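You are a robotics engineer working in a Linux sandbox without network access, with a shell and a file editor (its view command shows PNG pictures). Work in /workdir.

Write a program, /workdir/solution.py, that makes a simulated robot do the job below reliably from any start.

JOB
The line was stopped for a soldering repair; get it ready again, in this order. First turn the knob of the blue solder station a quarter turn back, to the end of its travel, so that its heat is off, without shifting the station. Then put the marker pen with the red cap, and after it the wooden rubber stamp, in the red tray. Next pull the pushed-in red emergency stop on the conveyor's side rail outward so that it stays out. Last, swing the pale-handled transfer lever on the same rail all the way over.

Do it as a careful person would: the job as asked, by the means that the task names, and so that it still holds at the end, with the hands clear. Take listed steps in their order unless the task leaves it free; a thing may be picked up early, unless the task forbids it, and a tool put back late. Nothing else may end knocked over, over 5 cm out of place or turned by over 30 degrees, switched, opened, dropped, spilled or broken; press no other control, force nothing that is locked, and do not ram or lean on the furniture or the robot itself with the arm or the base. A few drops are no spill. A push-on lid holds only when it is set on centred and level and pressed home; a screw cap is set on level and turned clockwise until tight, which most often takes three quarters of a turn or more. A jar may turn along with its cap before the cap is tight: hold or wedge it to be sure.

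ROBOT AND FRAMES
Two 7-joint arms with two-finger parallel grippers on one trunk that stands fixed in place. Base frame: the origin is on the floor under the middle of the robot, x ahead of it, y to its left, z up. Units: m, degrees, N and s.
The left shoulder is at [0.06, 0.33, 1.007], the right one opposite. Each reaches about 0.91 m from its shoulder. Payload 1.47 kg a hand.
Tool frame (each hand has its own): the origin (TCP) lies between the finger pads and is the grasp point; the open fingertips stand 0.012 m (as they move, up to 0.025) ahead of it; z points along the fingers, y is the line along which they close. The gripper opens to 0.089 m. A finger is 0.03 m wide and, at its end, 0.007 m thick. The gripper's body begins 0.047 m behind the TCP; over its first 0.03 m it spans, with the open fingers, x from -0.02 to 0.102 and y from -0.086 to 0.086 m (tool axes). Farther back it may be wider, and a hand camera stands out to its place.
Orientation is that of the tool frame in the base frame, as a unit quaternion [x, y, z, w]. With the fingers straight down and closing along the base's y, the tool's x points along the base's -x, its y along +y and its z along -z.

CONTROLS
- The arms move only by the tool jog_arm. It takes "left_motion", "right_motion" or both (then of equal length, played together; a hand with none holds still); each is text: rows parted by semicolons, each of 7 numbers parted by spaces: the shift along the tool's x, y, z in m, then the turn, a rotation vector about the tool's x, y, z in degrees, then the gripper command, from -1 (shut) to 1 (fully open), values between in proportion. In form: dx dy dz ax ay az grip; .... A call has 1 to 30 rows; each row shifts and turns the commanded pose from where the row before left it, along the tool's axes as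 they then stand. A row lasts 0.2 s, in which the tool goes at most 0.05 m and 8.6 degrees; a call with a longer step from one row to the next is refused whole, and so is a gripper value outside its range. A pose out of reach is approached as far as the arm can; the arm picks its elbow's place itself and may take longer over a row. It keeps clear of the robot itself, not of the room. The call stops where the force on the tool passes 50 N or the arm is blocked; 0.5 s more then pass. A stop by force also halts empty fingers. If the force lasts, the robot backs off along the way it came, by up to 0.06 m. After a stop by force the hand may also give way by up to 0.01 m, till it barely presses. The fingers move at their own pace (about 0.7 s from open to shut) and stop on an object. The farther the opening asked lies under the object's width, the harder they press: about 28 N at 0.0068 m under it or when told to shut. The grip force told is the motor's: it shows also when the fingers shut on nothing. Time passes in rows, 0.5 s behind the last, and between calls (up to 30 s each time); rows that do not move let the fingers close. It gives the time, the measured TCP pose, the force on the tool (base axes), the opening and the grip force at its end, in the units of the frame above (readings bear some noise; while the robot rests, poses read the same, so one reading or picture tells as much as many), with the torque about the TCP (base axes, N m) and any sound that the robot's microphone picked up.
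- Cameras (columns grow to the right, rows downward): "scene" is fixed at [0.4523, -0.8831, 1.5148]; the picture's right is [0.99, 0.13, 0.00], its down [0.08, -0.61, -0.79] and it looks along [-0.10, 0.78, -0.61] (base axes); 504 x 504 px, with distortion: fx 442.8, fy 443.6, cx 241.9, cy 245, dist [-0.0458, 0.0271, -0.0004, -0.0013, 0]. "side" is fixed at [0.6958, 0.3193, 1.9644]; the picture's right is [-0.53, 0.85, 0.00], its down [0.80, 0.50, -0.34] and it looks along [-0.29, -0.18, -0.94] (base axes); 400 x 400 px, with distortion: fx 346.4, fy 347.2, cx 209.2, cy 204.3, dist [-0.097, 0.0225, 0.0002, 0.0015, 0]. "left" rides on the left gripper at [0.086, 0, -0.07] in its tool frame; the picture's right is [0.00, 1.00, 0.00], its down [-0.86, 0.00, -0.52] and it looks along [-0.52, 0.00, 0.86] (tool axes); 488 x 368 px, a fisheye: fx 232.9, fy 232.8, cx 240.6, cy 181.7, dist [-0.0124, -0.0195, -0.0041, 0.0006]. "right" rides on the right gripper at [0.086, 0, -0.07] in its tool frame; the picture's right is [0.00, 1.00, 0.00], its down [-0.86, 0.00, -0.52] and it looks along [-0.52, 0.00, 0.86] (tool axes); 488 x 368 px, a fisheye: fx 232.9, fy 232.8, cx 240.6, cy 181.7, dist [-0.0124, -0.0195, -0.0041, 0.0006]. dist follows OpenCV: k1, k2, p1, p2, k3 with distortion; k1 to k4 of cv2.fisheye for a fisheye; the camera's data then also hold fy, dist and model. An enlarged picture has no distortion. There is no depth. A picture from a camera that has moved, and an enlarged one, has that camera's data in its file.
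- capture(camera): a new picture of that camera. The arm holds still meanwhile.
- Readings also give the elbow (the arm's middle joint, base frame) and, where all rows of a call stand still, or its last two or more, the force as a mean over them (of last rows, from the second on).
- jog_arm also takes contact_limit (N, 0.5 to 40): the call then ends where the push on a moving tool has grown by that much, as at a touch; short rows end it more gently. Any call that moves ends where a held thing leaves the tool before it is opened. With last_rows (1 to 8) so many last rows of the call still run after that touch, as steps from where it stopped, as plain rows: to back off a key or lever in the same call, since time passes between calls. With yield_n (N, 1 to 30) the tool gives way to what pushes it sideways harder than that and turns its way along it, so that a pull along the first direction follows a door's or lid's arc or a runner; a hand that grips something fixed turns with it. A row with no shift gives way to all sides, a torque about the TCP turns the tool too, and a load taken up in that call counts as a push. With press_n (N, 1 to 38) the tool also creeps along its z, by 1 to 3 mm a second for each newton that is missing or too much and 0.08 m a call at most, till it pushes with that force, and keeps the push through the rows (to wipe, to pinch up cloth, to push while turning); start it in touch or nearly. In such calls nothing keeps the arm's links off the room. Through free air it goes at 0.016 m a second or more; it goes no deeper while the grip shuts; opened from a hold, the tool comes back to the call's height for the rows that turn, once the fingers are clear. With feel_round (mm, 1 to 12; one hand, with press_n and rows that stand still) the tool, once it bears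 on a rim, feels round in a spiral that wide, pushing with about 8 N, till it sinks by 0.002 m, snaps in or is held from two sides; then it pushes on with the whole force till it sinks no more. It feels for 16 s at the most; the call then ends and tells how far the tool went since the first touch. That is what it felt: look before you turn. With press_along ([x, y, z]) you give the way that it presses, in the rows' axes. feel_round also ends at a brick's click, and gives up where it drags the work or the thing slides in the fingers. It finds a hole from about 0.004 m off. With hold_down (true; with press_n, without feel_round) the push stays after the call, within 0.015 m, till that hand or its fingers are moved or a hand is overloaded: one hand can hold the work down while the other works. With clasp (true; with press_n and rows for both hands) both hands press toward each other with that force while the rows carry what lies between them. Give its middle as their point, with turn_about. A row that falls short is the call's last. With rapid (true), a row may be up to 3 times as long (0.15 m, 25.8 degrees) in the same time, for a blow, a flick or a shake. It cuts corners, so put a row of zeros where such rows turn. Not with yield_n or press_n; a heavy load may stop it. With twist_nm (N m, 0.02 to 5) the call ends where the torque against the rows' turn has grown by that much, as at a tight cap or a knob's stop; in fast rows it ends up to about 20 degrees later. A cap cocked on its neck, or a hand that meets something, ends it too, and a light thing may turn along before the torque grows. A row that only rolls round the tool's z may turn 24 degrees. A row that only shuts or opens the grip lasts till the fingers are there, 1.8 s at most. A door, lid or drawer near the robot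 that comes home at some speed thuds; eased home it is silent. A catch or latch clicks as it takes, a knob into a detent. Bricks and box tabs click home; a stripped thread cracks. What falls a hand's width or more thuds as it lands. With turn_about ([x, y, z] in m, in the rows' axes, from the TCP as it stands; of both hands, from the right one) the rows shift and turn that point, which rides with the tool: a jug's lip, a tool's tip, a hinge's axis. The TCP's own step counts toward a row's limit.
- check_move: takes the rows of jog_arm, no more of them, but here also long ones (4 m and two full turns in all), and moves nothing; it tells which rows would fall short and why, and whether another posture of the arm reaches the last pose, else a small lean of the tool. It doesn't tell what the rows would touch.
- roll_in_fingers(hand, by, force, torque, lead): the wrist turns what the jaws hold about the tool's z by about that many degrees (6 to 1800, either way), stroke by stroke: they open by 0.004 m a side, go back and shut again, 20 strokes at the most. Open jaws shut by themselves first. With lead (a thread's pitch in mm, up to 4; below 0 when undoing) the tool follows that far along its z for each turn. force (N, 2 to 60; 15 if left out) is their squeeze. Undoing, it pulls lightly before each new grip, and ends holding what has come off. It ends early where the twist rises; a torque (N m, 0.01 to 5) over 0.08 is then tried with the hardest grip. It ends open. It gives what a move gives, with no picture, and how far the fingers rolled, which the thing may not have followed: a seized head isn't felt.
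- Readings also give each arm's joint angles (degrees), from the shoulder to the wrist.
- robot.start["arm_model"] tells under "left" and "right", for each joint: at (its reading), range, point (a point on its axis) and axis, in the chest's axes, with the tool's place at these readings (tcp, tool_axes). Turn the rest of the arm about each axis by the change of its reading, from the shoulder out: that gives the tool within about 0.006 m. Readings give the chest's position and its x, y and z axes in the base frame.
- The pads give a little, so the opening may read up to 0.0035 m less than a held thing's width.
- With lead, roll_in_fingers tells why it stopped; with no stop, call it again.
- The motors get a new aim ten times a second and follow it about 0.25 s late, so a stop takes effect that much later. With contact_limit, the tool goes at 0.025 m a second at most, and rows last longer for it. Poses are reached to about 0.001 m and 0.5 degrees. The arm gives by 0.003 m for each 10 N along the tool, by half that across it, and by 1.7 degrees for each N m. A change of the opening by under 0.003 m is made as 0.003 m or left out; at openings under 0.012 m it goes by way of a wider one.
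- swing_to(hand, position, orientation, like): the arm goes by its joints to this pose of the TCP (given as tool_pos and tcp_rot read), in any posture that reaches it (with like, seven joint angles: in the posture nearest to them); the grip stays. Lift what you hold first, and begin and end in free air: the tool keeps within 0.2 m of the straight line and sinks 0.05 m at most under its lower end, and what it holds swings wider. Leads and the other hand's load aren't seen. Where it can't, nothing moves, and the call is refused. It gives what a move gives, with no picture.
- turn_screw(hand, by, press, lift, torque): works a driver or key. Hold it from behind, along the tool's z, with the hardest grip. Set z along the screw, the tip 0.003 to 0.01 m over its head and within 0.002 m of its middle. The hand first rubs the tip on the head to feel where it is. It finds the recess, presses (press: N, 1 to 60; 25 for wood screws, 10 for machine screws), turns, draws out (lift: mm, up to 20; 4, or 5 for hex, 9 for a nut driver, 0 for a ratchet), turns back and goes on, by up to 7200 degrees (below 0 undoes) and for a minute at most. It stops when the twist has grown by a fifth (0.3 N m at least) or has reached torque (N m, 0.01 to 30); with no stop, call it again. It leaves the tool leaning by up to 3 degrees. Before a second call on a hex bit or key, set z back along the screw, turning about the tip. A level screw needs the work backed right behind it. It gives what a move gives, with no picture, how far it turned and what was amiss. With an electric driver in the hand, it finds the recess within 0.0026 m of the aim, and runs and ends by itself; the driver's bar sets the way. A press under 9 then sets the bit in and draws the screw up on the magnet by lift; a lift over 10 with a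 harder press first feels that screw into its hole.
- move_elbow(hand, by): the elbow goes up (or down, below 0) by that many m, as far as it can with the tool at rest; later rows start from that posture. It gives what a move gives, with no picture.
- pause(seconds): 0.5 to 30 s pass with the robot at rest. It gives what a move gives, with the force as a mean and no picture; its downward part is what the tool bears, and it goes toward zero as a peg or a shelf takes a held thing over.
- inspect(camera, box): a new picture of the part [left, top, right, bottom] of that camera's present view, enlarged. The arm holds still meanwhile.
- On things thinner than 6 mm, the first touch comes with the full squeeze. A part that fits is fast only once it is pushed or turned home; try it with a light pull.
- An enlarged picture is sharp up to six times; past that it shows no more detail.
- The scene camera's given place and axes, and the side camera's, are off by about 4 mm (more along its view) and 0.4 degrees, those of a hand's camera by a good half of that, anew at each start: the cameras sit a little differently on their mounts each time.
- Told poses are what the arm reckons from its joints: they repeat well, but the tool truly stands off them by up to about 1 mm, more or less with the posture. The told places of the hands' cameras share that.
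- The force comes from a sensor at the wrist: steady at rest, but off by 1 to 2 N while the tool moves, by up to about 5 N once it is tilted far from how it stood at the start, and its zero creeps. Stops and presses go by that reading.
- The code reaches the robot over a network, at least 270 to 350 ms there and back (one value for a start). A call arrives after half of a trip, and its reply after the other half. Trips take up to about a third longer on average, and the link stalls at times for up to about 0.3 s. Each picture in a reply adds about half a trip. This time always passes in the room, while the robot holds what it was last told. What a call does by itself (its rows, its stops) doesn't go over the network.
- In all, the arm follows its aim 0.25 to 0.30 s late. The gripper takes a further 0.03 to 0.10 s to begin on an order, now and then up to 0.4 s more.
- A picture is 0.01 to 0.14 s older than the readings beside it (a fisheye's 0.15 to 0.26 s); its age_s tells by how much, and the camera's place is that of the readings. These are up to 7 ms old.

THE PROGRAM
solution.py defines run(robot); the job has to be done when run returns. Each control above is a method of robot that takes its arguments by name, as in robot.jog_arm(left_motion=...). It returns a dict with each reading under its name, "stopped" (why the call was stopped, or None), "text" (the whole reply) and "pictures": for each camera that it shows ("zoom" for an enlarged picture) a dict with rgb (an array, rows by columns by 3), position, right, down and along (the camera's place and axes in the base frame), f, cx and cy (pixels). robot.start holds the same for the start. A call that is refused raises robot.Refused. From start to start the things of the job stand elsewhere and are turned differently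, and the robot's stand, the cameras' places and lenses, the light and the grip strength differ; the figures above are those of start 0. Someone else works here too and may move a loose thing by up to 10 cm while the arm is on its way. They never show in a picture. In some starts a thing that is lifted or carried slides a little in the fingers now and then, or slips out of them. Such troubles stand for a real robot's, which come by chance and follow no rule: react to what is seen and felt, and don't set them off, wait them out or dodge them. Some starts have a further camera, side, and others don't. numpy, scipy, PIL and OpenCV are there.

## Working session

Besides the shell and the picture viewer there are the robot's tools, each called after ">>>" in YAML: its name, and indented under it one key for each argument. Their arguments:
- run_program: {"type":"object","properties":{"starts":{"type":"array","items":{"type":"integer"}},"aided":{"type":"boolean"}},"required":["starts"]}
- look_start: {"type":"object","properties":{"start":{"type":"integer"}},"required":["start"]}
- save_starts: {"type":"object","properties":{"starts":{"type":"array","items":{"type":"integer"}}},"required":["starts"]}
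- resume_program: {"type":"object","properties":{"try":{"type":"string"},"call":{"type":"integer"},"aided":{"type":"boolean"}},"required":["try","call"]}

Start 0 reads:
time_s: 0.0
left_tool_pos: [0.413, 0.2096, 1.0642]
left_tcp_rot: [-0.002, 1.0, 0.001, 0.001]
left_ft_force: [0.0, 0.0, 0.0]
left_moment: [0.0, 0.0, 0.0]
left_gripper_width: 0.0888
left_finger_force: 0.0
left_joint angles: [84.3, -36.0, -48.3, 120.1, -26.2, 86.1, -136.0]
left_elbow: [0.0839, 0.4771, 1.2639]
right_tool_pos: [0.3754, -0.1136, 1.0936]
right_tcp_rot: [-0.001, 1.0, 0.0, 0.001]
right_ft_force: [0.0, 0.0, 0.0]
right_moment: [0.0, 0.0, 0.0]
right_gripper_width: 0.0888
right_finger_force: 0.0
right_joint angles: [55.3, -19.5, -17.0, 114.8, -5.6, 83.8, -140.2]
right_elbow: [0.044, -0.3801, 1.2999]
chest position: [0.0001, -0.0001, 1.0072]
chest axes: [[1.0, 0.0004, 0.0], [-0.0004, 1.0, 0.0], [0.0, 0.0, 1.0]]
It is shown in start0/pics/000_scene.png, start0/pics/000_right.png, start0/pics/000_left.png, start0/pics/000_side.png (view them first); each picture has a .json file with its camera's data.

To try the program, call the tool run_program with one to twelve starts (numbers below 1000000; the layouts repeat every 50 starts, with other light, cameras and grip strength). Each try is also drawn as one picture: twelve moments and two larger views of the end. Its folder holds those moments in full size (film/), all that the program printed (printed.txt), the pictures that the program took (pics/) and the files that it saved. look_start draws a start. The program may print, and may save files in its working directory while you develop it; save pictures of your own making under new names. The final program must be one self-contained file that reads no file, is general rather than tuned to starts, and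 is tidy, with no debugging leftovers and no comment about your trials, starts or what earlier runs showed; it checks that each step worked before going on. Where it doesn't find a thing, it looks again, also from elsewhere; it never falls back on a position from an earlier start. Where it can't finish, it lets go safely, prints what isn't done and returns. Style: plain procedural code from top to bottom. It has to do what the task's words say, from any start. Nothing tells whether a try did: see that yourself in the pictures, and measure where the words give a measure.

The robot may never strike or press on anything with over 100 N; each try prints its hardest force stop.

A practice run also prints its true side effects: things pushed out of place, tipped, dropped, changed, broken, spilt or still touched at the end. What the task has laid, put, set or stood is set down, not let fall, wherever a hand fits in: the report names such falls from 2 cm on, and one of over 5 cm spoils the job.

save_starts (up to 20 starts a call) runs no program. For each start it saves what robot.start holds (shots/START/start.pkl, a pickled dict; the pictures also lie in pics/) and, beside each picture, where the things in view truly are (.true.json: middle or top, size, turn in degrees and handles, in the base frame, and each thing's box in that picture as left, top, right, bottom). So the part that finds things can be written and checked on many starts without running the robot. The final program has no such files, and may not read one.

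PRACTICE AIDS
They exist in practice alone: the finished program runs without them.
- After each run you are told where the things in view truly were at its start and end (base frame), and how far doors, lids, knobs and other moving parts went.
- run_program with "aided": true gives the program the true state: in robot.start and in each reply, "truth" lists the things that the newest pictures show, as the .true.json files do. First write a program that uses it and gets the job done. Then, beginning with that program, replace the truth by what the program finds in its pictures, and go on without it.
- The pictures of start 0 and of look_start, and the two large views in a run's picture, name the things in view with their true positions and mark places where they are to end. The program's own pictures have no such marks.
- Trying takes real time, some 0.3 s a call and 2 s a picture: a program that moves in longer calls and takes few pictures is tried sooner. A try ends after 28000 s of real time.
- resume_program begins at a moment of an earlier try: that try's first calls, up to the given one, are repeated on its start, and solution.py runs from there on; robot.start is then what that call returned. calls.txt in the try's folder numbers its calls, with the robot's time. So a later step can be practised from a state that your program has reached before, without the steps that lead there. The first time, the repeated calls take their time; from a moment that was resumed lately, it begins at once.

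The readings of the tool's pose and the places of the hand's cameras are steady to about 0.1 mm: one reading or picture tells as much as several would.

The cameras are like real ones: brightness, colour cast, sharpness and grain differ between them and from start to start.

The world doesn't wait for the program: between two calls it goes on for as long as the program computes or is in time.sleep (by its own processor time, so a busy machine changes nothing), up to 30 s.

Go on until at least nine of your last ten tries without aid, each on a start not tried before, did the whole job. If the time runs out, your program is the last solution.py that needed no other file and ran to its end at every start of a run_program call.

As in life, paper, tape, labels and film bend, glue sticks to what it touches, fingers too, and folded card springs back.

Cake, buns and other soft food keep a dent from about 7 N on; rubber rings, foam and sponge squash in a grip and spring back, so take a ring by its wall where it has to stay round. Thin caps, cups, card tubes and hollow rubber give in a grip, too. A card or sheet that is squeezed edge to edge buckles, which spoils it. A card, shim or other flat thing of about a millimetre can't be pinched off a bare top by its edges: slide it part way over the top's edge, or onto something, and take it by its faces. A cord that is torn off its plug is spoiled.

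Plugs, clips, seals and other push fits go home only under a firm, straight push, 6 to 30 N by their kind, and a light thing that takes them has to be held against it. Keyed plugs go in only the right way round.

```bash
cd /workdir && ls -laR . | head -60 && cat start0/pics/*.json | head -150
```

```text
.:
total 16
drwxr-xr-x  4 agent agent 4096 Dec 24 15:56 .
drwxr-xr-x 22 root  root  4096 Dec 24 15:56 ..
drwxr-xr-x  2 agent agent 4096 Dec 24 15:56 pics
drwxr-xr-x  3 agent agent 4096 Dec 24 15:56 start0

./pics:
total 8
drwxr-xr-x 2 agent agent 4096 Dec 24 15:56 .
drwxr-xr-x 4 agent agent 4096 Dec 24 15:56 ..

./start0:
total 12
drwxr-xr-x 3 agent agent 4096 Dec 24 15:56 .
drwxr-xr-x 4 agent agent 4096 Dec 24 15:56 ..
drwxr-xr-x 2 agent agent 4096 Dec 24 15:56 pics

./start0/pics:
total 1152
drwxr-xr-x 2 agent agent   4096 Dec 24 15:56 .
drwxr-xr-x 3 agent agent   4096 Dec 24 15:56 ..
-rw-r--r-- 1 agent agent    271 Jan  1  1970 000_left.json
-rw-r--r-- 1 agent agent 257407 Jan  1  1970 000_left.png
-rw-r--r-- 1 agent agent    272 Jan  1  1970 000_right.json
-rw-r--r-- 1 agent agent 258891 Jan  1  1970 000_right.png
-rw-r--r-- 1 agent agent    277 Jan  1  1970 000_scene.json
-rw-r--r-- 1 agent agent 364078 Jan  1  1970 000_scene.png
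-rw-r--r-- 1 agent agent    274 Jan  1  1970 000_side.json
-rw-r--r-- 1 agent agent 268347 Jan  1  1970 000_side.png
{"position": [0.3274, 0.2095, 1.1344], "right": [-0.0034, 1.0, 0.0015], "down": [0.855, 0.0022, 0.5186], "along": [0.5186, 0.0031, -0.855], "f": 232.9, "cx": 240.6, "cy": 181.7, "fy": 232.8, "dist": [-0.0124, -0.0195, -0.0041, 0.0006], "model": "fisheye", "age_s": 0.196}{"position": [0.2906, -0.1132, 1.1637], "right": [-0.0019, 1.0, 0.0006], "down": [0.8554, 0.0013, 0.518], "along": [0.518, 0.0015, -0.8554], "f": 232.9, "cx": 240.6, "cy": 181.7, "fy": 232.8, "dist": [-0.0124, -0.0195, -0.0041, 0.0006], "model": "fisheye", "age_s": 0.185}{"position": [0.4523, -0.8831, 1.5148], "right": [0.9914, 0.1311, 0.0], "down": [0.0806, -0.6096, -0.7886], "along": [-0.1033, 0.7818, -0.6149], "f": 442.8, "cx": 241.9, "cy": 245.0, "fy": 443.6, "dist": [-0.0458, 0.0271, -0.0004, -0.0013, 0], "model": "radial", "age_s": 0.07}{"position": [0.6958, 0.3193, 1.9644], "right": [-0.5318, 0.8468, 0.0], "down": [0.7955, 0.4996, -0.3429], "along": [-0.2904, -0.1824, -0.9394], "f": 346.4, "cx": 209.2, "cy": 204.3, "fy": 347.2, "dist": [-0.097, 0.0225, 0.0002, 0.0015, 0], "model": "radial", "age_s": 0.04}
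```

View /workdir/start0/pics/000_scene.png

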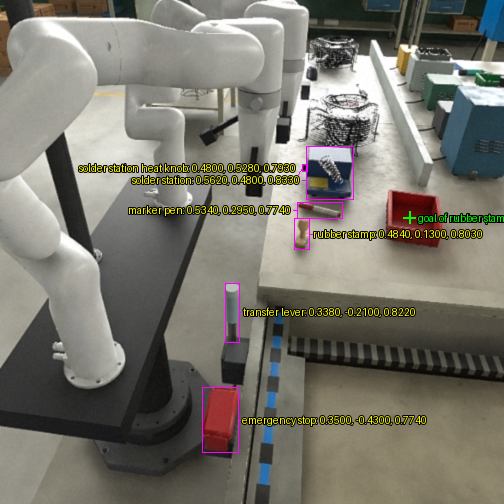

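View /workdir/start0/pics/000_right.png

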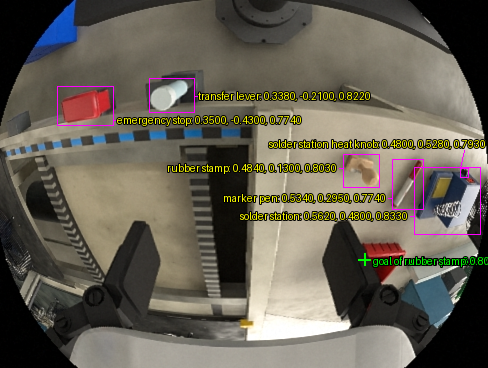

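View /workdir/start0/pics/000_left.png

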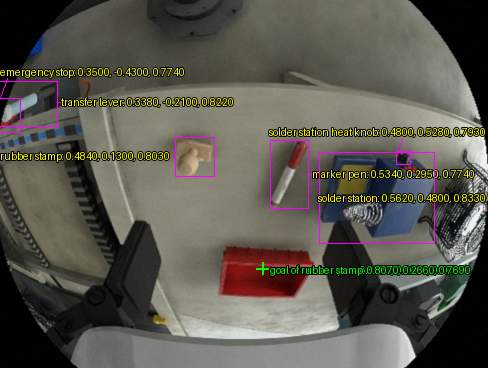

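View /workdir/start0/pics/000_side.png

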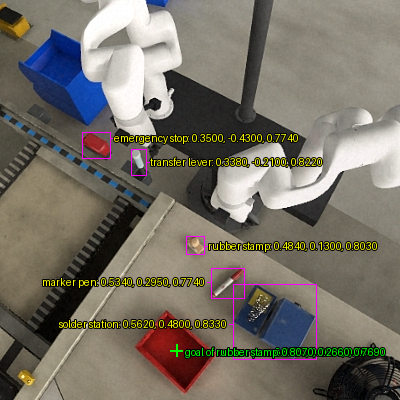

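>>> save_starts:
  starts: [0,1,2,3,4,5,6,7,8,9,10,11,12,13,14,15,16,17,18,19]

```text
shots/0: start.pkl, pics/000_scene.true.json, pics/000_right.true.json, pics/000_left.true.json, pics/000_side.true.json
shots/1: start.pkl, pics/000_scene.true.json, pics/000_right.true.json, pics/000_left.true.json, pics/000_side.true.json
shots/2: start.pkl, pics/000_scene.true.json, pics/000_right.true.json, pics/000_left.true.json, pics/000_side.true.json
shots/3: start.pkl, pics/000_scene.true.json, pics/000_right.true.json, pics/000_left.true.json, pics/000_side.true.json
shots/4: start.pkl, pics/000_scene.true.json, pics/000_right.true.json, pics/000_left.true.json, pics/000_side.true.json
shots/5: start.pkl, pics/000_scene.true.json, pics/000_right.true.json, pics/000_left.true.json, pics/000_side.true.json
shots/6: start.pkl, pics/000_scene.true.json, pics/000_right.true.json, pics/000_left.true.json, pics/000_side.true.json
shots/7: start.pkl, pics/000_scene.true.json, pics/000_right.true.json, pics/000_left.true.json, pics/000_side.true.json
shots/8: start.pkl, pics/000_scene.true.json, pics/000_right.true.json, pics/000_left.true.json, pics/000_side.true.json
shots/9: start.pkl, pics/000_scene.true.json, pics/000_right.true.json, pics/000_left.true.json, pics/000_side.true.json
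shots/10: start.pkl, pics/000_scene.true.json, pics/000_right.true.json, pics/000_left.true.json, pics/000_side.true.json
shots/11: start.pkl, pics/000_scene.true.json, pics/000_right.true.json, pics/000_left.true.json, pics/000_side.true.json
shots/12: start.pkl, pics/000_scene.true.json, pics/000_right.true.json, pics/000_left.true.json, pics/000_side.true.json
shots/13: start.pkl, pics/000_scene.true.json, pics/000_right.true.json, pics/000_left.true.json, pics/000_side.true.json
shots/14: start.pkl, pics/000_scene.true.json, pics/000_right.true.json, pics/000_left.true.json, pics/000_side.true.json
shots/15: start.pkl, pics/000_scene.true.json, pics/000_right.true.json, pics/000_left.true.json, pics/000_side.true.json
shots/16: start.pkl, pics/000_scene.true.json, pics/000_right.true.json, pics/000_left.true.json, pics/000_side.true.json
shots/17: start.pkl, pics/000_scene.true.json, pics/000_right.true.json, pics/000_left.true.json, pics/000_side.true.json
shots/18: start.pkl, pics/000_scene.true.json, pics/000_right.true.json, pics/000_left.true.json, pics/000_side.true.json
shots/19: start.pkl, pics/000_scene.true.json, pics/000_right.true.json, pics/000_left.true.json, pics/000_side.true.json
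```

```bash
cd /workdir && nproc && free -g && python3 -c "import sys,numpy,scipy,cv2,PIL;print(sys.version,numpy.__version__,scipy.__version__,cv2.__version__,PIL.__version__)"; pip list 2>/dev/null | head -50
```

```text
2
               total        used        free      shared  buff/cache   available
Mem:               3           0           3           0           0           3
Swap:              0           0           0
3.13.15 (main, Aug  5 2026, 12:25:43) [GCC 15.3.0] 2.3.5 1.16.1 4.12.0 12.3.0
```

```bash
cd /workdir && ls shots/0 shots/0/pics && cat shots/0/pics/000_scene.true.json && echo && python3 -c "
import pickle,pprint
s=pickle.load(open('shots/0/start.pkl','rb'))
for k,v in s.items():
    if k=='pictures':
        for c,p in v.items(): print(c,{a:(b if a!='rgb' else b.shape) for a,b in p.items()})
    else:
        print(k,':',end=' '); pprint.pprint(v,width=200)
"
```

```text
shots/0:
pics
start.pkl

shots/0/pics:
000_left.json
000_left.png
000_left.true.json
000_right.json
000_right.png
000_right.true.json
000_scene.json
000_scene.png
000_scene.true.json
000_side.json
000_side.png
000_side.true.json
{"time_s": 0.0, "things": [{"name": "solder station heat knob", "centre": [0.48, 0.528, 0.793], "handles": [[0.479, 0.528, 0.793]], "moves": "turns", "axis": [1.0, 0.0, 0.0], "pivot": [0.489, 0.528, 0.793], "now": 90.0, "shut_open": [0.0, 270.0], "box": [302, 164, 307, 171]}, {"name": "marker pen", "centre": [0.534, 0.295, 0.774], "size": [0.135, 0.02, 0.018], "yaw": 163.0, "tilt": 0, "foot_top_z": [0.765, 0.783], "box": [297, 202, 342, 218]}, {"name": "red reject tray", "top": [0.807, 0.266, 0.769], "size": [0.184, 0.09], "yaw": 82.0}, {"name": "rubber stamp", "centre": [0.484, 0.13, 0.803], "size": [0.062, 0.032, 0.077], "yaw": 78.0, "tilt": 0, "foot_top_z":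 [0.765, 0.842], "handles": [[0.484, 0.13, 0.826]], "box": [294, 218, 309, 249]}, {"name": "emergency stop", "centre": [0.35, -0.43, 0.774], "handles": [[0.35, -0.43, 0.778]], "moves": "slides", "axis": [0.0, 0.0, -1.0], "now": 0.012, "shut_open": [0.0, 0.012], "box": [202, 387, 238, 452]}, {"name": "transfer lever", "centre": [0.338, -0.21, 0.822], "handles": [[0.338, -0.21, 0.835]], "moves": "turns", "axis": [-1.0, 0.0, 0.0], "pivot": [0.338, -0.21, 0.7], "now": 0.0, "shut_open": [0.0, 50.0], "box": [225, 283, 239, 342]}, {"name": "solder station", "centre": [0.562, 0.48, 0.833], "size": [0.21, 0.146, 0.135], "yaw": -90.0, "tilt": 0, "foot_top_z": [0.765, 0.9], "box": [306, 146, 353, 199]}]}
stopped : None
text : ('time_s: 0.0\n'
 'left_tool_pos: [0.413, 0.2096, 1.0642]\n'
 'left_tcp_rot: [-0.002, 1.0, 0.001, 0.001]\n'
 'left_ft_force: [0.0, 0.0, 0.0]\n'
 'left_moment: [0.0, 0.0, 0.0]\n'
 'left_gripper_width: 0.0888\n'
 'left_finger_force: 0.0\n'
 'left_joint angles: [84.3, -36.0, -48.3, 120.1, -26.2, 86.1, -136.0]\n'
 'left_elbow: [0.0839, 0.4771, 1.2639]\n'
 'right_tool_pos: [0.3754, -0.1136, 1.0936]\n'
 'right_tcp_rot: [-0.001, 1.0, 0.0, 0.001]\n'
 'right_ft_force: [0.0, 0.0, 0.0]\n'
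 'right_moment: [0.0, 0.0, 0.0]\n'
 'right_gripper_width: 0.0888\n'
 'right_finger_force: 0.0\n'
 'right_joint angles: [55.3, -19.5, -17.0, 114.8, -5.6, 83.8, -140.2]\n'
 'right_elbow: [0.044, -0.3801, 1.2999]\n'
 'chest position: [0.0001, -0.0001, 1.0072]\n'
 'chest axes: [[1.0, 0.0004, 0.0], [-0.0004, 1.0, 0.0], [0.0, 0.0, 1.0]]')
time_s : 0.0
left_tool_pos : [0.413, 0.2096, 1.0642]
left_tcp_rot : [-0.002, 1.0, 0.001, 0.001]
left_ft_force : [0.0, 0.0, 0.0]
left_moment : [0.0, 0.0, 0.0]
left_gripper_width : 0.0888
left_finger_force : 0.0
left_joint angles : [84.3, -36.0, -48.3, 120.1, -26.2, 86.1, -136.0]
left_elbow : [0.0839, 0.4771, 1.2639]
right_tool_pos : [0.3754, -0.1136, 1.0936]
right_tcp_rot : [-0.001, 1.0, 0.0, 0.001]
right_ft_force : [0.0, 0.0, 0.0]
right_moment : [0.0, 0.0, 0.0]
right_gripper_width : 0.0888
right_finger_force : 0.0
right_joint angles : [55.3, -19.5, -17.0, 114.8, -5.6, 83.8, -140.2]
right_elbow : [0.044, -0.3801, 1.2999]
chest position : [0.0001, -0.0001, 1.0072]
chest axes : [[1.0, 0.0004, 0.0], [-0.0004, 1.0, 0.0], [0.0, 0.0, 1.0]]
scene {'position': array([ 0.4523, -0.8831,  1.5148]), 'right': array([0.9914, 0.1311, 0.    ]), 'down': array([ 0.0806, -0.6096, -0.7886]), 'along': array([-0.1033,  0.7818, -0.6149]), 'f': 442.8, 'cx': 241.9, 'cy': 245.0, 'fy': 443.6, 'dist': array([-0.0458,  0.0271, -0.0004, -0.0013,  0.    ]), 'model': 'radial', 'age_s': 0.07, 'rgb': (504, 504, 3)}
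right {'position': array([ 0.2906, -0.1132,  1.1637]), 'right': array([-1.9e-03,  1.0e+00,  6.0e-04]), 'down': array([0.8554, 0.0013, 0.518 ]), 'along': array([ 0.518 ,  0.0015, -0.8554]), 'f': 232.9, 'cx': 240.6, 'cy': 181.7, 'fy': 232.8, 'dist': array([-0.0124, -0.0195, -0.0041,  0.0006]), 'model': 'fisheye', 'age_s': 0.185, 'rgb': (368, 488, 3)}
left {'position': array([0.3274, 0.2095, 1.1344]), 'right': array([-0.0034,  1.    ,  0.0015]), 'down': array([0.855 , 0.0022, 0.5186]), 'along': array([ 0.5186,  0.0031, -0.855 ]), 'f': 232.9, 'cx': 240.6, 'cy': 181.7, 'fy': 232.8, 'dist': array([-0.0124, -0.0195, -0.0041,  0.0006]), 'model': 'fisheye', 'age_s': 0.196, 'rgb': (368, 488, 3)}
side {'position': array([0.6958, 0.3193, 1.9644]), 'right': array([-0.5318,  0.8468,  0.    ]), 'down': array([ 0.7955,  0.4996, -0.3429]), 'along': array([-0.2904, -0.1824, -0.9394]), 'f': 346.4, 'cx': 209.2, 'cy': 204.3, 'fy': 347.2, 'dist': array([-0.097 ,  0.0225,  0.0002,  0.0015,  0.    ]), 'model': 'radial', 'age_s': 0.04, 'rgb': (400, 400, 3)}
arm_model : {'left': {'at': [84.25, -36.03, -48.35, 120.1, -26.24, 86.1, -135.95],
          'axis': [[0.0, 0.0, -1.0], [0.995, 0.1001, 0.0], [0.0589, -0.5852, -0.8087], [0.6008, 0.6678, -0.4395], [-0.7193, 0.6915, 0.0674], [0.6931, 0.7208, 0.0019], [-0.0017, -0.0009, 1.0]],
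          'point': [[0.06, 0.33, 0.0], [0.06, 0.33, 0.0], [0.0427, 0.5015, 0.237], [0.0846, 0.4773, 0.2575], [0.358, 0.2618, 0.3038], [0.358, 0.2618, 0.3038], [0.4129, 0.2093, 0.2069]],
          'range': [[-175.0, 175.0], [-116.0, 118.0], [-175.0, 175.0], [-3.0, 181.0], [-175.0, 175.0], [-95.0, 178.0], [-175.0, 175.0]],
          'slides': [False, False, False, False, False, False, False],
          'tcp': [0.4132, 0.2094, 0.0571],
          'tool_axes': [[-1.0, -0.003, -0.0017], [-0.003, 1.0, 0.0009], [0.0017, 0.0009, -1.0]]},
 'right': {'at': [55.28, -19.45, -16.97, 114.81, -5.64, 83.82, -140.23],
           'axis': [[0.0, 0.0, 1.0], [-0.822, 0.5695, 0.0], [-0.1897, -0.2738, 0.9429], [-0.6294, 0.771, 0.0972], [0.7636, 0.6369, -0.1066], [-0.6405, 0.7679, -0.0005], [0.0011, 0.0003, -1.0]],
           'point': [[0.06, -0.33, 0.0], [0.06, -0.33, 0.0], [0.0044, -0.4102, 0.2763], [0.044, -0.38, 0.293], [0.3167, -0.1625, 0.3332], [0.3167, -0.1625, 0.3332], [0.3751, -0.1137, 0.2363]],
           'range': [[-175.0, 175.0], [-116.0, 118.0], [-175.0, 175.0], [-3.0, 181.0], [-175.0, 175.0], [-95.0, 178.0], [-175.0, 175.0]],
           'slides': [False, False, False, False, False, False, False],
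           'tcp': [0.3753, -0.1137, 0.0865],
           'tool_axes': [[-1.0, -0.0011, -0.0011], [-0.0011, 1.0, 0.0003], [0.0011, 0.0003, -1.0]]}}
```

```bash
cd /workdir && cat > summ.py <<'E'
import json,pickle,sys,glob,os
import numpy as np
for i in sorted(int(x) for x in os.listdir('shots')):
    s=pickle.load(open(f'shots/{i}/start.pkl','rb'))
    T={}
    for f in glob.glob(f'shots/{i}/pics/*.true.json'):
        for t in json.load(open(f))['things']: T[t['name']]=t
    print('==',i,list(s['pictures']),'L',s['left_tool_pos'],'R',s['right_tool_pos'],'chest',s['chest position'],'scene',s['pictures']['scene']['position'], s['pictures']['scene']['rgb'].shape, s['pictures']['left']['rgb'].shape, s['pictures']['left']['model'])
    for n in sorted(T):
        t=T[n]; print('   ',n,{k:v for k,v in t.items() if k not in('name','box','moves')})
E
python3 summ.py | head -120
```

```text
== 0 ['scene', 'right', 'left', 'side'] L [0.413, 0.2096, 1.0642] R [0.3754, -0.1136, 1.0936] chest [0.0001, -0.0001, 1.0072] scene [ 0.4523 -0.8831  1.5148] (504, 504, 3) (368, 488, 3) fisheye
    emergency stop {'centre': [0.35, -0.43, 0.774], 'handles': [[0.35, -0.43, 0.778]], 'axis': [0.0, 0.0, -1.0], 'now': 0.012, 'shut_open': [0.0, 0.012]}
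    marker pen {'centre': [0.534, 0.295, 0.774], 'size': [0.135, 0.02, 0.018], 'yaw': 163.0, 'tilt': 0, 'foot_top_z': [0.765, 0.783]}
    red reject tray {'top': [0.807, 0.266, 0.769], 'size': [0.184, 0.09], 'yaw': 82.0}
    rubber stamp {'centre': [0.484, 0.13, 0.803], 'size': [0.062, 0.032, 0.077], 'yaw': 78.0, 'tilt': 0, 'foot_top_z': [0.765, 0.842], 'handles': [[0.484, 0.13, 0.826]]}
    solder station {'centre': [0.562, 0.48, 0.833], 'size': [0.21, 0.146, 0.135], 'yaw': -90.0, 'tilt': 0, 'foot_top_z': [0.765, 0.9]}
    solder station heat knob {'centre': [0.48, 0.528, 0.793], 'handles': [[0.479, 0.528, 0.793]], 'axis': [1.0, 0.0, 0.0], 'pivot': [0.489, 0.528, 0.793], 'now': 90.0, 'shut_open': [0.0, 270.0]}
    transfer lever {'centre': [0.338, -0.21, 0.822], 'handles': [[0.338, -0.21, 0.835]], 'axis': [-1.0, 0.0, 0.0], 'pivot': [0.338, -0.21, 0.7], 'now': 0.0, 'shut_open': [0.0, 50.0]}
== 1 ['scene', 'right', 'left', 'side'] L [0.442, 0.1373, 1.0303] R [0.3711, -0.125, 1.0807] chest [-0.0, 0.0001, 1.0071] scene [ 0.5366 -0.8461  1.5331] (504, 504, 3) (368, 488, 3) fisheye
    emergency stop {'centre': [0.35, -0.43, 0.774], 'handles': [[0.35, -0.43, 0.778]], 'axis': [0.0, 0.0, -1.0], 'now': 0.012, 'shut_open': [0.0, 0.012]}
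    marker pen {'centre': [0.452, 0.246, 0.774], 'size': [0.135, 0.02, 0.018], 'yaw': 2.0, 'tilt': 0, 'foot_top_z': [0.765, 0.783]}
    red reject tray {'centre': [0.759, 0.115, 0.79], 'size': [0.2, 0.14, 0.05], 'yaw': -167.0, 'tilt': 0, 'foot_top_z': [0.765, 0.815]}
    rubber stamp {'centre': [0.492, 0.054, 0.803], 'size': [0.062, 0.032, 0.077], 'yaw': -169.0, 'tilt': 0, 'foot_top_z': [0.765, 0.842], 'handles': [[0.492, 0.054, 0.826]]}
    solder station {'centre': [0.562, 0.48, 0.833], 'size': [0.21, 0.146, 0.135], 'yaw': -90.0, 'tilt': 0, 'foot_top_z': [0.765, 0.9]}
    solder station heat knob {'centre': [0.48, 0.528, 0.793], 'handles': [[0.479, 0.528, 0.793]], 'axis': [1.0, 0.0, 0.0], 'pivot': [0.489, 0.528, 0.793], 'now': 90.0, 'shut_open': [0.0, 270.0]}
    transfer lever {'centre': [0.338, -0.21, 0.822], 'handles': [[0.338, -0.21, 0.835]], 'axis': [-1.0, 0.0, 0.0], 'pivot': [0.338, -0.21, 0.7], 'now': 0.0, 'shut_open': [0.0, 50.0]}
== 2 ['scene', 'right', 'left', 'side'] L [0.4238, 0.1857, 1.067] R [0.4168, -0.2015, 1.0388] chest [0.0, 0.0001, 1.0069] scene [0.3295 0.8852 2.1351] (504, 504, 3) (368, 488, 3) fisheye
    emergency stop {'centre': [0.3, -0.43, 0.774], 'handles': [[0.3, -0.43, 0.778]], 'axis': [0.0, 0.0, -1.0], 'now': 0.012, 'shut_open': [0.0, 0.012]}
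    marker pen {'centre': [0.368, 0.127, 0.774], 'size': [0.135, 0.02, 0.018], 'yaw': 124.0, 'tilt': 0, 'foot_top_z': [0.765, 0.783]}
    red reject tray {'top': [0.853, 0.193, 0.769], 'size': [0.184, 0.09], 'yaw': -141.0}
    rubber stamp {'centre': [0.496, 0.169, 0.803], 'size': [0.062, 0.032, 0.077], 'yaw': 6.0, 'tilt': 0, 'foot_top_z': [0.765, 0.842], 'handles': [[0.496, 0.169, 0.826]]}
    solder station {'centre': [0.512, 0.48, 0.833], 'size': [0.21, 0.146, 0.135], 'yaw': -90.0, 'tilt': 0, 'foot_top_z': [0.765, 0.9]}
    solder station heat knob {'centre': [0.43, 0.528, 0.793], 'handles': [[0.429, 0.528, 0.793]], 'axis': [1.0, 0.0, 0.0], 'pivot': [0.439, 0.528, 0.793], 'now': 90.0, 'shut_open': [0.0, 270.0]}
    transfer lever {'centre': [0.288, -0.21, 0.822], 'handles': [[0.288, -0.21, 0.835]], 'axis': [-1.0, 0.0, 0.0], 'pivot': [0.288, -0.21, 0.7], 'now': 0.0, 'shut_open': [0.0, 50.0]}
== 3 ['scene', 'right', 'left', 'side'] L [0.3454, 0.3077, 1.1258] R [0.4622, -0.021, 1.0673] chest [0.0, 0.0, 1.007] scene [-0.1693  0.9     1.9549] (504, 504, 3) (368, 488, 3) fisheye
    emergency stop {'centre': [0.3, -0.38, 0.774], 'handles': [[0.3, -0.38, 0.778]], 'axis': [0.0, 0.0, -1.0], 'now': 0.012, 'shut_open': [0.0, 0.012]}
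    marker pen {'centre': [0.455, 0.273, 0.774], 'size': [0.135, 0.02, 0.018], 'yaw': -157.0, 'tilt': 0, 'foot_top_z': [0.765, 0.783]}
    red reject tray {'top': [0.716, 0.492, 0.769], 'size': [0.184, 0.09], 'yaw': -19.0}
    rubber stamp {'centre': [0.511, 0.114, 0.803], 'size': [0.062, 0.032, 0.077], 'yaw': 138.0, 'tilt': 0, 'foot_top_z': [0.765, 0.842], 'handles': [[0.511, 0.114, 0.826]]}
    solder station {'centre': [0.512, 0.53, 0.833], 'size': [0.21, 0.146, 0.135], 'yaw': -90.0, 'tilt': 0, 'foot_top_z': [0.765, 0.9]}
    solder station heat knob {'centre': [0.431, 0.578, 0.793], 'handles': [[0.429, 0.578, 0.793]], 'axis': [1.0, 0.0, 0.0], 'pivot': [0.439, 0.578, 0.793], 'now': 90.0, 'shut_open': [0.0, 270.0]}
    transfer lever {'centre': [0.288, -0.16, 0.822], 'handles': [[0.288, -0.16, 0.835]], 'axis': [-1.0, 0.0, 0.0], 'pivot': [0.288, -0.16, 0.7], 'now': 0.0, 'shut_open': [0.0, 50.0]}
== 4 ['scene', 'right', 'left', 'side'] L [0.4519, 0.2816, 1.0798] R [0.4241, -0.1846, 1.0823] chest [-0.0, -0.0001, 1.0069] scene [0.3219 0.966  2.074 ] (504, 504, 3) (368, 488, 3) fisheye
    emergency stop {'centre': [0.25, -0.38, 0.774], 'handles': [[0.25, -0.38, 0.778]], 'axis': [0.0, 0.0, -1.0], 'now': 0.012, 'shut_open': [0.0, 0.012]}
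    marker pen {'centre': [0.364, 0.096, 0.774], 'size': [0.135, 0.02, 0.018], 'yaw': 153.0, 'tilt': 0, 'foot_top_z': [0.765, 0.783]}
    red reject tray {'centre': [0.679, 0.22, 0.79], 'size': [0.2, 0.14, 0.05], 'yaw': -29.0, 'tilt': 0, 'foot_top_z': [0.765, 0.815]}
    rubber stamp {'centre': [0.574, 0.063, 0.803], 'size': [0.062, 0.032, 0.077], 'yaw': -104.0, 'tilt': 0, 'foot_top_z': [0.765, 0.842], 'handles': [[0.574, 0.063, 0.826]]}
    solder station {'centre': [0.462, 0.53, 0.833], 'size': [0.21, 0.146, 0.135], 'yaw': -90.0, 'tilt': 0, 'foot_top_z': [0.765, 0.9]}
    solder station heat knob {'centre': [0.38, 0.578, 0.793], 'handles': [[0.379, 0.578, 0.793]], 'axis': [1.0, 0.0, 0.0], 'pivot': [0.389, 0.578, 0.793], 'now': 90.0, 'shut_open': [0.0, 270.0]}
    transfer lever {'centre': [0.238, -0.16, 0.822], 'handles': [[0.238, -0.16, 0.835]], 'axis': [-1.0, 0.0, 0.0], 'pivot': [0.238, -0.16, 0.7], 'now': 0.0, 'shut_open': [0.0, 50.0]}
== 5 ['scene', 'right', 'left', 'side'] L [0.4246, 0.1847, 1.0392] R [0.4486, -0.2133, 1.0825] chest [0.0002, -0.0001, 1.0071] scene [-0.4553  1.1655  2.1135] (504, 504, 3) (368, 488, 3) fisheye
    emergency stop {'centre': [0.25, -0.43, 0.774], 'handles': [[0.25, -0.43, 0.778]], 'axis': [0.0, 0.0, -1.0], 'now': 0.012, 'shut_open': [0.0, 0.012]}
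    marker pen {'centre': [0.46, 0.165, 0.774], 'size': [0.135, 0.02, 0.018], 'yaw': -6.0, 'tilt': 0, 'foot_top_z': [0.765, 0.783]}
    red reject tray {'centre': [0.668, 0.093, 0.79], 'size': [0.2, 0.14, 0.05], 'yaw': 155.0, 'tilt': 0, 'foot_top_z': [0.765, 0.815]}
    rubber stamp {'centre': [0.5, 0.053, 0.803], 'size': [0.062, 0.032, 0.077], 'yaw': 60.0, 'tilt': 0, 'foot_top_z': [0.765, 0.842], 'handles': [[0.5, 0.053, 0.826]]}
    solder station {'centre': [0.462, 0.48, 0.833], 'size': [0.21, 0.146, 0.135], 'yaw': -90.0, 'tilt': 0, 'foot_top_z': [0.765, 0.9]}
    solder station heat knob {'centre': [0.38, 0.528, 0.793], 'handles': [[0.379, 0.528, 0.793]], 'axis': [1.0, 0.0, 0.0], 'pivot': [0.389, 0.528, 0.793], 'now': 90.0, 'shut_open': [0.0, 270.0]}
    transfer lever {'centre': [0.238, -0.21, 0.822], 'handles': [[0.238, -0.21, 0.835]], 'axis': [-1.0, 0.0, 0.0], 'pivot': [0.238, -0.21, 0.7], 'now': 0.0, 'shut_open': [0.0, 50.0]}
== 6 ['scene', 'right', 'left', 'side'] L [0.3751, 0.1122, 1.0857] R [0.3571, -0.1599, 1.1282] chest [0.0, -0.0, 1.0069] scene [ 0.5509 -0.9286  1.5439] (504, 504, 3) (368, 488, 3) fisheye
    emergency stop {'centre': [0.25, -0.48, 0.774], 'handles': [[0.25, -0.48, 0.778]], 'axis': [0.0, 0.0, -1.0], 'now': 0.012, 'shut_open': [0.0, 0.012]}
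    marker pen {'centre': [0.398, 0.263, 0.774], 'size': [0.135, 0.02, 0.018], 'yaw': 179.0, 'tilt': 0, 'foot_top_z': [0.765, 0.783]}
    red reject tray {'top': [0.805, 0.14, 0.769], 'size': [0.184, 0.09], 'yaw': -162.0}
    rubber stamp {'centre': [0.697, -0.021, 0.803], 'size': [0.062, 0.032, 0.077], 'yaw': -54.0, 'tilt': 0, 'foot_top_z': [0.765, 0.842], 'handles': [[0.697, -0.021, 0.826]]}
    solder station {'centre': [0.462, 0.43, 0.833], 'size': [0.21, 0.146, 0.135], 'yaw': -90.0, 'tilt': 0, 'foot_top_z': [0.765, 0.9]}
    solder station heat knob {'centre': [0.381, 0.478, 0.793], 'handles': [[0.379, 0.478, 0.793]], 'axis': [1.0, 0.0, 0.0], 'pivot': [0.389, 0.478, 0.793], 'now': 90.0, 'shut_open': [0.0, 270.0]}
    transfer lever {'centre': [0.238, -0.26, 0.822], 'handles': [[0.238, -0.26, 0.835]], 'axis': [-1.0, 0.0, 0.0], 'pivot': [0.238, -0.26, 0.7], 'now': 0.0, 'shut_open': [0.0, 50.0]}
== 7 ['scene', 'right', 'left', 'side'] L [0.3647, 0.1419, 1.1222] R [0.3443, -0.1855, 1.1317] chest [-0.0001, -0.0003, 1.0069] scene [0.3884 1.485  1.9545] (504, 504, 3) (368, 488, 3) fisheye
    emergency stop {'centre': [0.25, -0.48, 0.774], 'handles': [[0.25, -0.48, 0.778]], 'axis': [0.0, 0.0, -1.0], 'now': 0.012, 'shut_open': [0.0, 0.012]}
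    marker pen {'centre': [0.416, 0.154, 0.774], 'size': [0.135, 0.02, 0.018], 'yaw': 4.0, 'tilt': 0, 'foot_top_z': [0.765, 0.783]}
    red reject tray {'centre': [0.617, 0.113, 0.79], 'size': [0.2, 0.14, 0.05], 'yaw': -62.0, 'tilt': 0, 'foot_top_z': [0.765, 0.815]}
    rubber stamp {'centre': [0.43, -0.001, 0.803], 'size': [0.062, 0.032, 0.077], 'yaw': -8.0, 'tilt': 0, 'foot_top_z': [0.765, 0.842], 'handles': [[0.43, -0.001, 0.826]]}
    solder station heat knob {'centre': [0.381, 0.478, 0.793], 'handles': [[0.379, 0.478, 0.793]], 'axis': [1.0, 0.0, 0.0], 'pivot': [0.389, 0.478, 0.793], 'now': 90.0, 'shut_open': [0.0, 270.0]}
    transfer lever {'centre': [0.238, -0.26, 0.822], 'handles': [[0.238, -0.26, 0.835]], 'axis': [-1.0, 0.0, 0.0], 'pivot': [0.238, -0.26, 0.7], 'now': 0.0, 'shut_open': [0.0, 50.0]}
== 8 ['scene', 'right', 'left', 'side'] L [0.4346, 0.1598, 1.0438] R [0.4232, -0.1854, 1.0484] chest [-0.0001, 0.0, 1.0071] scene [0.24   0.6193 1.8069] (504, 504, 3) (368, 488, 3) fisheye
    emergency stop {'centre': [0.25, -0.48, 0.774], 'handles': [[0.25, -0.48, 0.778]], 'axis': [0.0, 0.0, -1.0], 'now': 0.012, 'shut_open': [0.0, 0.012]}
    marker pen {'centre': [0.373, 0.035, 0.774], 'size': [0.135, 0.02, 0.018], 'yaw': 119.0, 'tilt': 0, 'foot_top_z': [0.765, 0.783]}
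    red reject tray {'centre': [0.682, 0.366, 0.79], 'size': [0.2, 0.14, 0.05], 'yaw': 55.0, 'tilt': 0, 'foot_top_z': [0.765, 0.815]}
    rubber stamp {'centre': [0.591, 0.057, 0.803], 'size': [0.062, 0.032, 0.077], 'yaw': -152.0, 'tilt': 0, 'foot_top_z': [0.765, 0.842], 'handles': [[0.591, 0.057, 0.826]]}
    solder station {'centre': [0.462, 0.43, 0.833], 'size': [0.21, 0.146, 0.135], 'yaw': -90.0, 'tilt': 0, 'foot_top_z': [0.765, 0.9]}
    solder station heat knob {'centre': [0.38, 0.478, 0.793], 'handles': [[0.379, 0.478, 0.793]], 'axis': [1.0, 0.0, 0.0], 'pivot': [0.389, 0.478, 0.793], 'now': 90.0, 'shut_open': [0.0, 270.0]}
    transfer lever {'centre': [0.238, -0.26, 0.822], 'handles': [[0.238, -0.26, 0.835]], 'axis': [-1.0, 0.0, 0.0], 'pivot': [0.238, -0.26, 0.7], 'now': 0.0, 'shut_open': [0.0, 50.0]}
== 9 ['scene', 'right', 'left', 'side'] L [0.4319, 0.164, 1.0599] R [0.4181, -0.1987, 1.0849] chest [0.0001, -0.0001, 1.0071] scene [0.307  0.9201 1.5066] (504, 504, 3) (368, 488, 3) fisheye
    emergency stop {'centre': [0.3, -0.43, 0.774], 'handles': [[0.3, -0.43, 0.778]], 'axis': [0.0, 0.0, -1.0], 'now': 0.012, 'shut_open': [0.0, 0.012]}
    marker pen {'centre': [0.449, 0.215, 0.774], 'size': [0.135, 0.02, 0.018], 'yaw': -31.0, 'tilt': 0, 'foot_top_z': [0.765, 0.783]}
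    red reject tray {'centre': [0.668, 0.177, 0.79], 'size': [0.2, 0.14, 0.05], 'yaw': -83.0, 'tilt': 0, 'foot_top_z': [0.765, 0.815]}
    rubber stamp {'centre': [0.496, 0.105, 0.803], 'size': [0.062, 0.032, 0.077], 'yaw': 77.0, 'tilt': 0, 'foot_top_z': [0.765, 0.842], 'handles': [[0.496, 0.105, 0.826]]}
    solder station {'centre': [0.512, 0.48, 0.833], 'size': [0.21, 0.146, 0.135], 'yaw': -90.0, 'tilt': 0, 'foot_top_z': [0.765, 0.9]}
    solder station heat knob {'centre': [0.43, 0.528, 0.793], 'handles': [[0.429, 0.528, 0.793]], 'axis': [1.0, 0.0, 0.0], 'pivot': [0.439, 0.528, 0.793], 'now': 90.0, 'shut_open': [0.0, 270.0]}
    transfer lever {'centre': [0.288, -0.21, 0.822], 'handles': [[0.288, -0.21, 0.835]], 'axis': [-1.0, 0.0, 0.0], 'pivot': [0.288, -0.21, 0.7], 'now': 0.0, 'shut_open': [0.0, 50.0]}
== 10 ['scene', 'right', 'left', 'side'] L [0.4289, 0.1731, 1.0442] R [0.436, -0.1563, 1.0302] chest [0.0002, -0.0001, 1.0069] scene [-0.5948  1.1264  1.9933] (504, 504, 3) (368, 488, 3) fisheye
    emergency stop {'centre': [0.3, -0.43, 0.774], 'handles': [[0.3, -0.43, 0.778]], 'axis': [0.0, 0.0, -1.0], 'now': 0.012, 'shut_open': [0.0, 0.012]}
    marker pen {'centre': [0.416, 0.105, 0.774], 'size': [0.135, 0.02, 0.018], 'yaw': -113.0, 'tilt': 0, 'foot_top_z': [0.765, 0.783]}
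    red reject tray {'centre': [0.623, 0.243, 0.79], 'size': [0.2, 0.14, 0.05], 'yaw': -97.0, 'tilt': 0, 'foot_top_z': [0.765, 0.815]}
    rubber stamp {'centre': [0.767, 0.051, 0.803], 'size': [0.062, 0.032, 0.077], 'yaw': -145.0, 'tilt': 0, 'foot_top_z': [0.765, 0.842], 'handles': [[0.767, 0.051, 0.826]]}
    solder station {'centre': [0.512, 0.48, 0.833], 'size': [0.21, 0.146, 0.135], 'yaw': -90.0, 'tilt': 0, 'foot_top_z': [0.765, 0.9]}
    solder station heat knob {'centre': [0.43, 0.528, 0.793], 'handles': [[0.429, 0.528, 0.793]], 'axis': [1.0, 0.0, 0.0], 'pivot': [0.439, 0.528, 0.793], 'now': 90.0, 'shut_open': [0.0, 270.0]}
    transfer lever {'centre': [0.288, -0.21, 0.822], 'handles': [[0.288, -0.21, 0.835]], 'axis': [-1.0, 0.0, 0.0], 'pivot': [0.288, -0.21, 0.7], 'now': 0.0, 'shut_open': [0.0, 50.0]}
== 11 ['scene', 'right', 'left', 'side'] L [0.3808, 0.2626, 1.0689] R [0.3839, -0.0761, 1.0682] chest [-0.0001, -0.0, 1.0071] scene [ 0.6199 -0.6678  1.7565] (504, 504, 3) (368, 488, 3) fisheye
    emergency stop {'centre': [0.3, -0.43, 0.774], 'handles': [[0.3, -0.43, 0.778]], 'axis': [0.0, 0.0, -1.0], 'now': 0.012, 'shut_open': [0.0, 0.012]}
    marker pen {'centre': [0.487, 0.239, 0.774], 'size': [0.135, 0.02, 0.018], 'yaw': -141.0, 'tilt': 0, 'foot_top_z': [0.765, 0.783]}
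    red reject tray {'top': [0.722, 0.326, 0.769], 'size': [0.184, 0.09], 'yaw': 34.0}
    rubber stamp {'centre': [0.62, 0.167, 0.803], 'size': [0.062, 0.032, 0.077], 'yaw': -6.0, 'tilt': 0, 'foot_top_z': [0.765, 0.842], 'handles': [[0.62, 0.167, 0.826]]}
    solder station {'centre': [0.512, 0.48, 0.833], 'size': [0.21, 0.146, 0.135], 'yaw': -90.0, 'tilt': 0, 'foot_top_z': [0.765, 0.9]}
    solder station heat knob {'centre': [0.431, 0.528, 0.793], 'handles': [[0.429, 0.528, 0.793]], 'axis': [1.0, 0.0, 0.0], 'pivot': [0.439, 0.528, 0.793], 'now': 90.0, 'shut_open': [0.0, 270.0]}
    transfer lever {'centre': [0.288, -0.21, 0.822], 'handles': [[0.288, -0.21, 0.835]], 'axis': [-1.0, 0.0, 0.0], 'pivot': [0.288, -0.21, 0.7], 'now': 0.0, 'shut_open': [0.0, 50.0]}
== 12 ['scene', 'right', 'left', 'side'] L [0.4353, 0.1561, 1.0463] R [0.4045, -0.2251, 1.0428] chest [-0.0002, 0.0001, 1.0068] scene [1.1679 0.3701 1.7184] (504, 504, 3) (368, 488, 3) fisheye
    emergency stop {'centre': [0.25, -0.48, 0.774], 'handles': [[0.25, -0.48, 0.778]], 'axis': [0.0, 0.0, -1.0], 'now': 0.012, 'shut_open': [0.0, 0.012]}
    marker pen {'centre': [0.372, -0.028, 0.774], 'size': [0.135, 0.02, 0.018], 'yaw': 155.0, 'tilt': 0, 'foot_top_z': [0.765, 0.783]}
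    red reject tray {'top': [0.826, 0.248, 0.769], 'size': [0.184, 0.09], 'yaw': 133.0}
    rubber stamp {'centre': [0.526, -0.015, 0.803], 'size': [0.062, 0.032, 0.077], 'yaw': 38.0, 'tilt': 0, 'foot_top_z': [0.765, 0.842], 'handles': [[0.526, -0.015, 0.826]]}
    solder station {'centre': [0.462, 0.43, 0.833], 'size': [0.21, 0.146, 0.135], 'yaw': -90.0, 'tilt': 0, 'foot_top_z': [0.765, 0.9]}
    solder station heat knob {'centre': [0.38, 0.478, 0.793], 'handles': [[0.379, 0.478, 0.793]], 'axis': [1.0, 0.0, 0.0], 'pivot': [0.389, 0.478, 0.793], 'now': 90.0, 'shut_open': [0.0, 270.0]}
    transfer lever {'centre': [0.238, -0.26, 0.822], 'handles': [[0.238, -0.26, 0.835]], 'axis': [-1.0, 0.0, 0.0], 'pivot': [0.238, -0.26, 0.7], 'now': 0.0, 'shut_open': [0.0, 50.0]}
== 13 ['scene', 'right', 'left', 'side'] L [0.4727, 0.3807, 1.0679] R [0.4555, -0.0823, 1.0432] chest [-0.0001, 0.0002, 1.0069] scene [-0.7093  0.9359  2.1081] (504, 504, 3) (368, 488, 3) fisheye
    emergency stop {'centre': [0.25, -0.43, 0.774], 'handles': [[0.25, -0.43, 0.778]], 'axis': [0.0, 0.0, -1.0], 'now': 0.012, 'shut_open': [0.0, 0.012]}
    marker pen {'centre': [0.427, 0.27, 0.774], 'size': [0.135, 0.02, 0.018], 'yaw': -7.0, 'tilt': 0, 'foot_top_z': [0.765, 0.783]}
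    red reject tray {'centre': [0.729, 0.378, 0.79], 'size': [0.2, 0.14, 0.05], 'yaw': 166.0, 'tilt': 0, 'foot_top_z': [0.765, 0.815]}
    rubber stamp {'centre': [0.502, 0.177, 0.803], 'size': [0.062, 0.032, 0.077], 'yaw': 93.0, 'tilt': 0, 'foot_top_z': [0.765, 0.842], 'handles': [[0.502, 0.177, 0.826]]}
    solder station {'centre': [0.462, 0.48, 0.833], 'size': [0.21, 0.146, 0.135], 'yaw': -90.0, 'tilt': 0, 'foot_top_z': [0.765, 0.9]}
    solder station heat knob {'centre': [0.38, 0.528, 0.793], 'handles': [[0.379, 0.528, 0.793]], 'axis': [1.0, 0.0, 0.0], 'pivot': [0.389, 0.528, 0.793], 'now': 90.0, 'shut_open': [0.0, 270.0]}
    transfer lever {'centre': [0.238, -0.21, 0.822], 'handles': [[0.238, -0.21, 0.835]], 'axis': [-1.0, 0.0, 0.0], 'pivot': [0.238, -0.21, 0.7], 'now': 0.0, 'shut_open': [0.0, 50.0]}
== 14 ['scene', 'right', 'left', 'side'] L [0.4088, 0.2177, 1.097] R [0.3863, -0.0636, 1.1344] chest [-0.0002, 0.0, 1.007] scene [0.2953 0.7196 1.8065] (504, 504, 3) (368, 488, 3) fisheye
    emergency stop {'centre': [0.3, -0.38, 0.774], 'handles': [[0.3, -0.38, 0.778]], 'axis': [0.0, 0.0, -1.0], 'now': 0.012, 'shut_open': [0.0, 0.012]}
    marker pen {'centre': [0.452, 0.208, 0.774], 'size': [0.135, 0.02, 0.018], 'yaw': -112.0, 'tilt': 0, 'foot_top_z': [0.765, 0.783]}
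    red reject tray {'top': [0.75, 0.325, 0.769], 'size': [0.184, 0.09], 'yaw': -81.0}
    rubber stamp {'centre': [0.607, 0.112, 0.803], 'size': [0.062, 0.032, 0.077], 'yaw': -136.0, 'tilt': 0, 'foot_top_z': [0.765, 0.842], 'handles': [[0.607, 0.112, 0.826]]}
    solder station heat knob {'centre': [0.43, 0.578, 0.793], 'handles': [[0.429, 0.578, 0.793]], 'axis': [1.0, 0.0, 0.0], 'pivot': [0.439, 0.578, 0.793], 'now': 90.0, 'shut_open': [0.0, 270.0]}
    transfer lever {'centre': [0.288, -0.16, 0.822], 'handles': [[0.288, -0.16, 0.835]], 'axis': [-1.0, 0.0, 0.0], 'pivot': [0.288, -0.16, 0.7], 'now': 0.0, 'shut_open': [0.0, 50.0]}
== 15 ['scene', 'right', 'left', 'side'] L [0.376, 0.1098, 1.1372] R [0.4174, -0.2006, 1.0631] chest [-0.0001, -0.0001, 1.0071] scene [0.6102 0.7258 1.6976] (504, 504, 3) (368, 488, 3) fisheye
    emergency stop {'centre': [0.3, -0.48, 0.774], 'handles': [[0.3, -0.48, 0.778]], 'axis': [0.0, 0.0, -1.0], 'now': 0.012, 'shut_open': [0.0, 0.012]}
```

```bash
cd /workdir && mkdir -p v && cat > mont.py <<'E'
import pickle,sys,numpy as np,cv2
def mont(ims,cols,w=None):
    h=max(i.shape[0] for i in ims); W=max(i.shape[1] for i in ims)
    rows=(len(ims)+cols-1)//cols
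    M=np.zeros((rows*h,cols*W,3),np.uint8)
    for k,i in enumerate(ims):
        M[(k//cols)*h:(k//cols)*h+i.shape[0],(k%cols)*W:(k%cols)*W+i.shape[1]]=i
    return M
if __name__=='__main__':
    cam=sys.argv[1]; ids=list(map(int,sys.argv[3:]))
    ims=[]
    for i in ids:
        s=pickle.load(open(f'shots/{i}/start.pkl','rb'))
        if cam not in s['pictures']: continue
        im=s['pictures'][cam]['rgb'][:,:,::-1].copy()
        cv2.putText(im,str(i),(5,20),0,0.7,(0,255,255),2)
        ims.append(im)
    cv2.imwrite(sys.argv[2],mont(ims,4))
E
python3 mont.py scene v/scene.png 0 1 2 3 4 5 6 7 8 9 10 11; python3 mont.py left v/left.png 0 1 2 3 4 5 6 7 8 9 10 11;python3 mont.py right v/right.png 0 1 2 3 4 5 6 7 8 9 10 11
```

```text
(no output)
```

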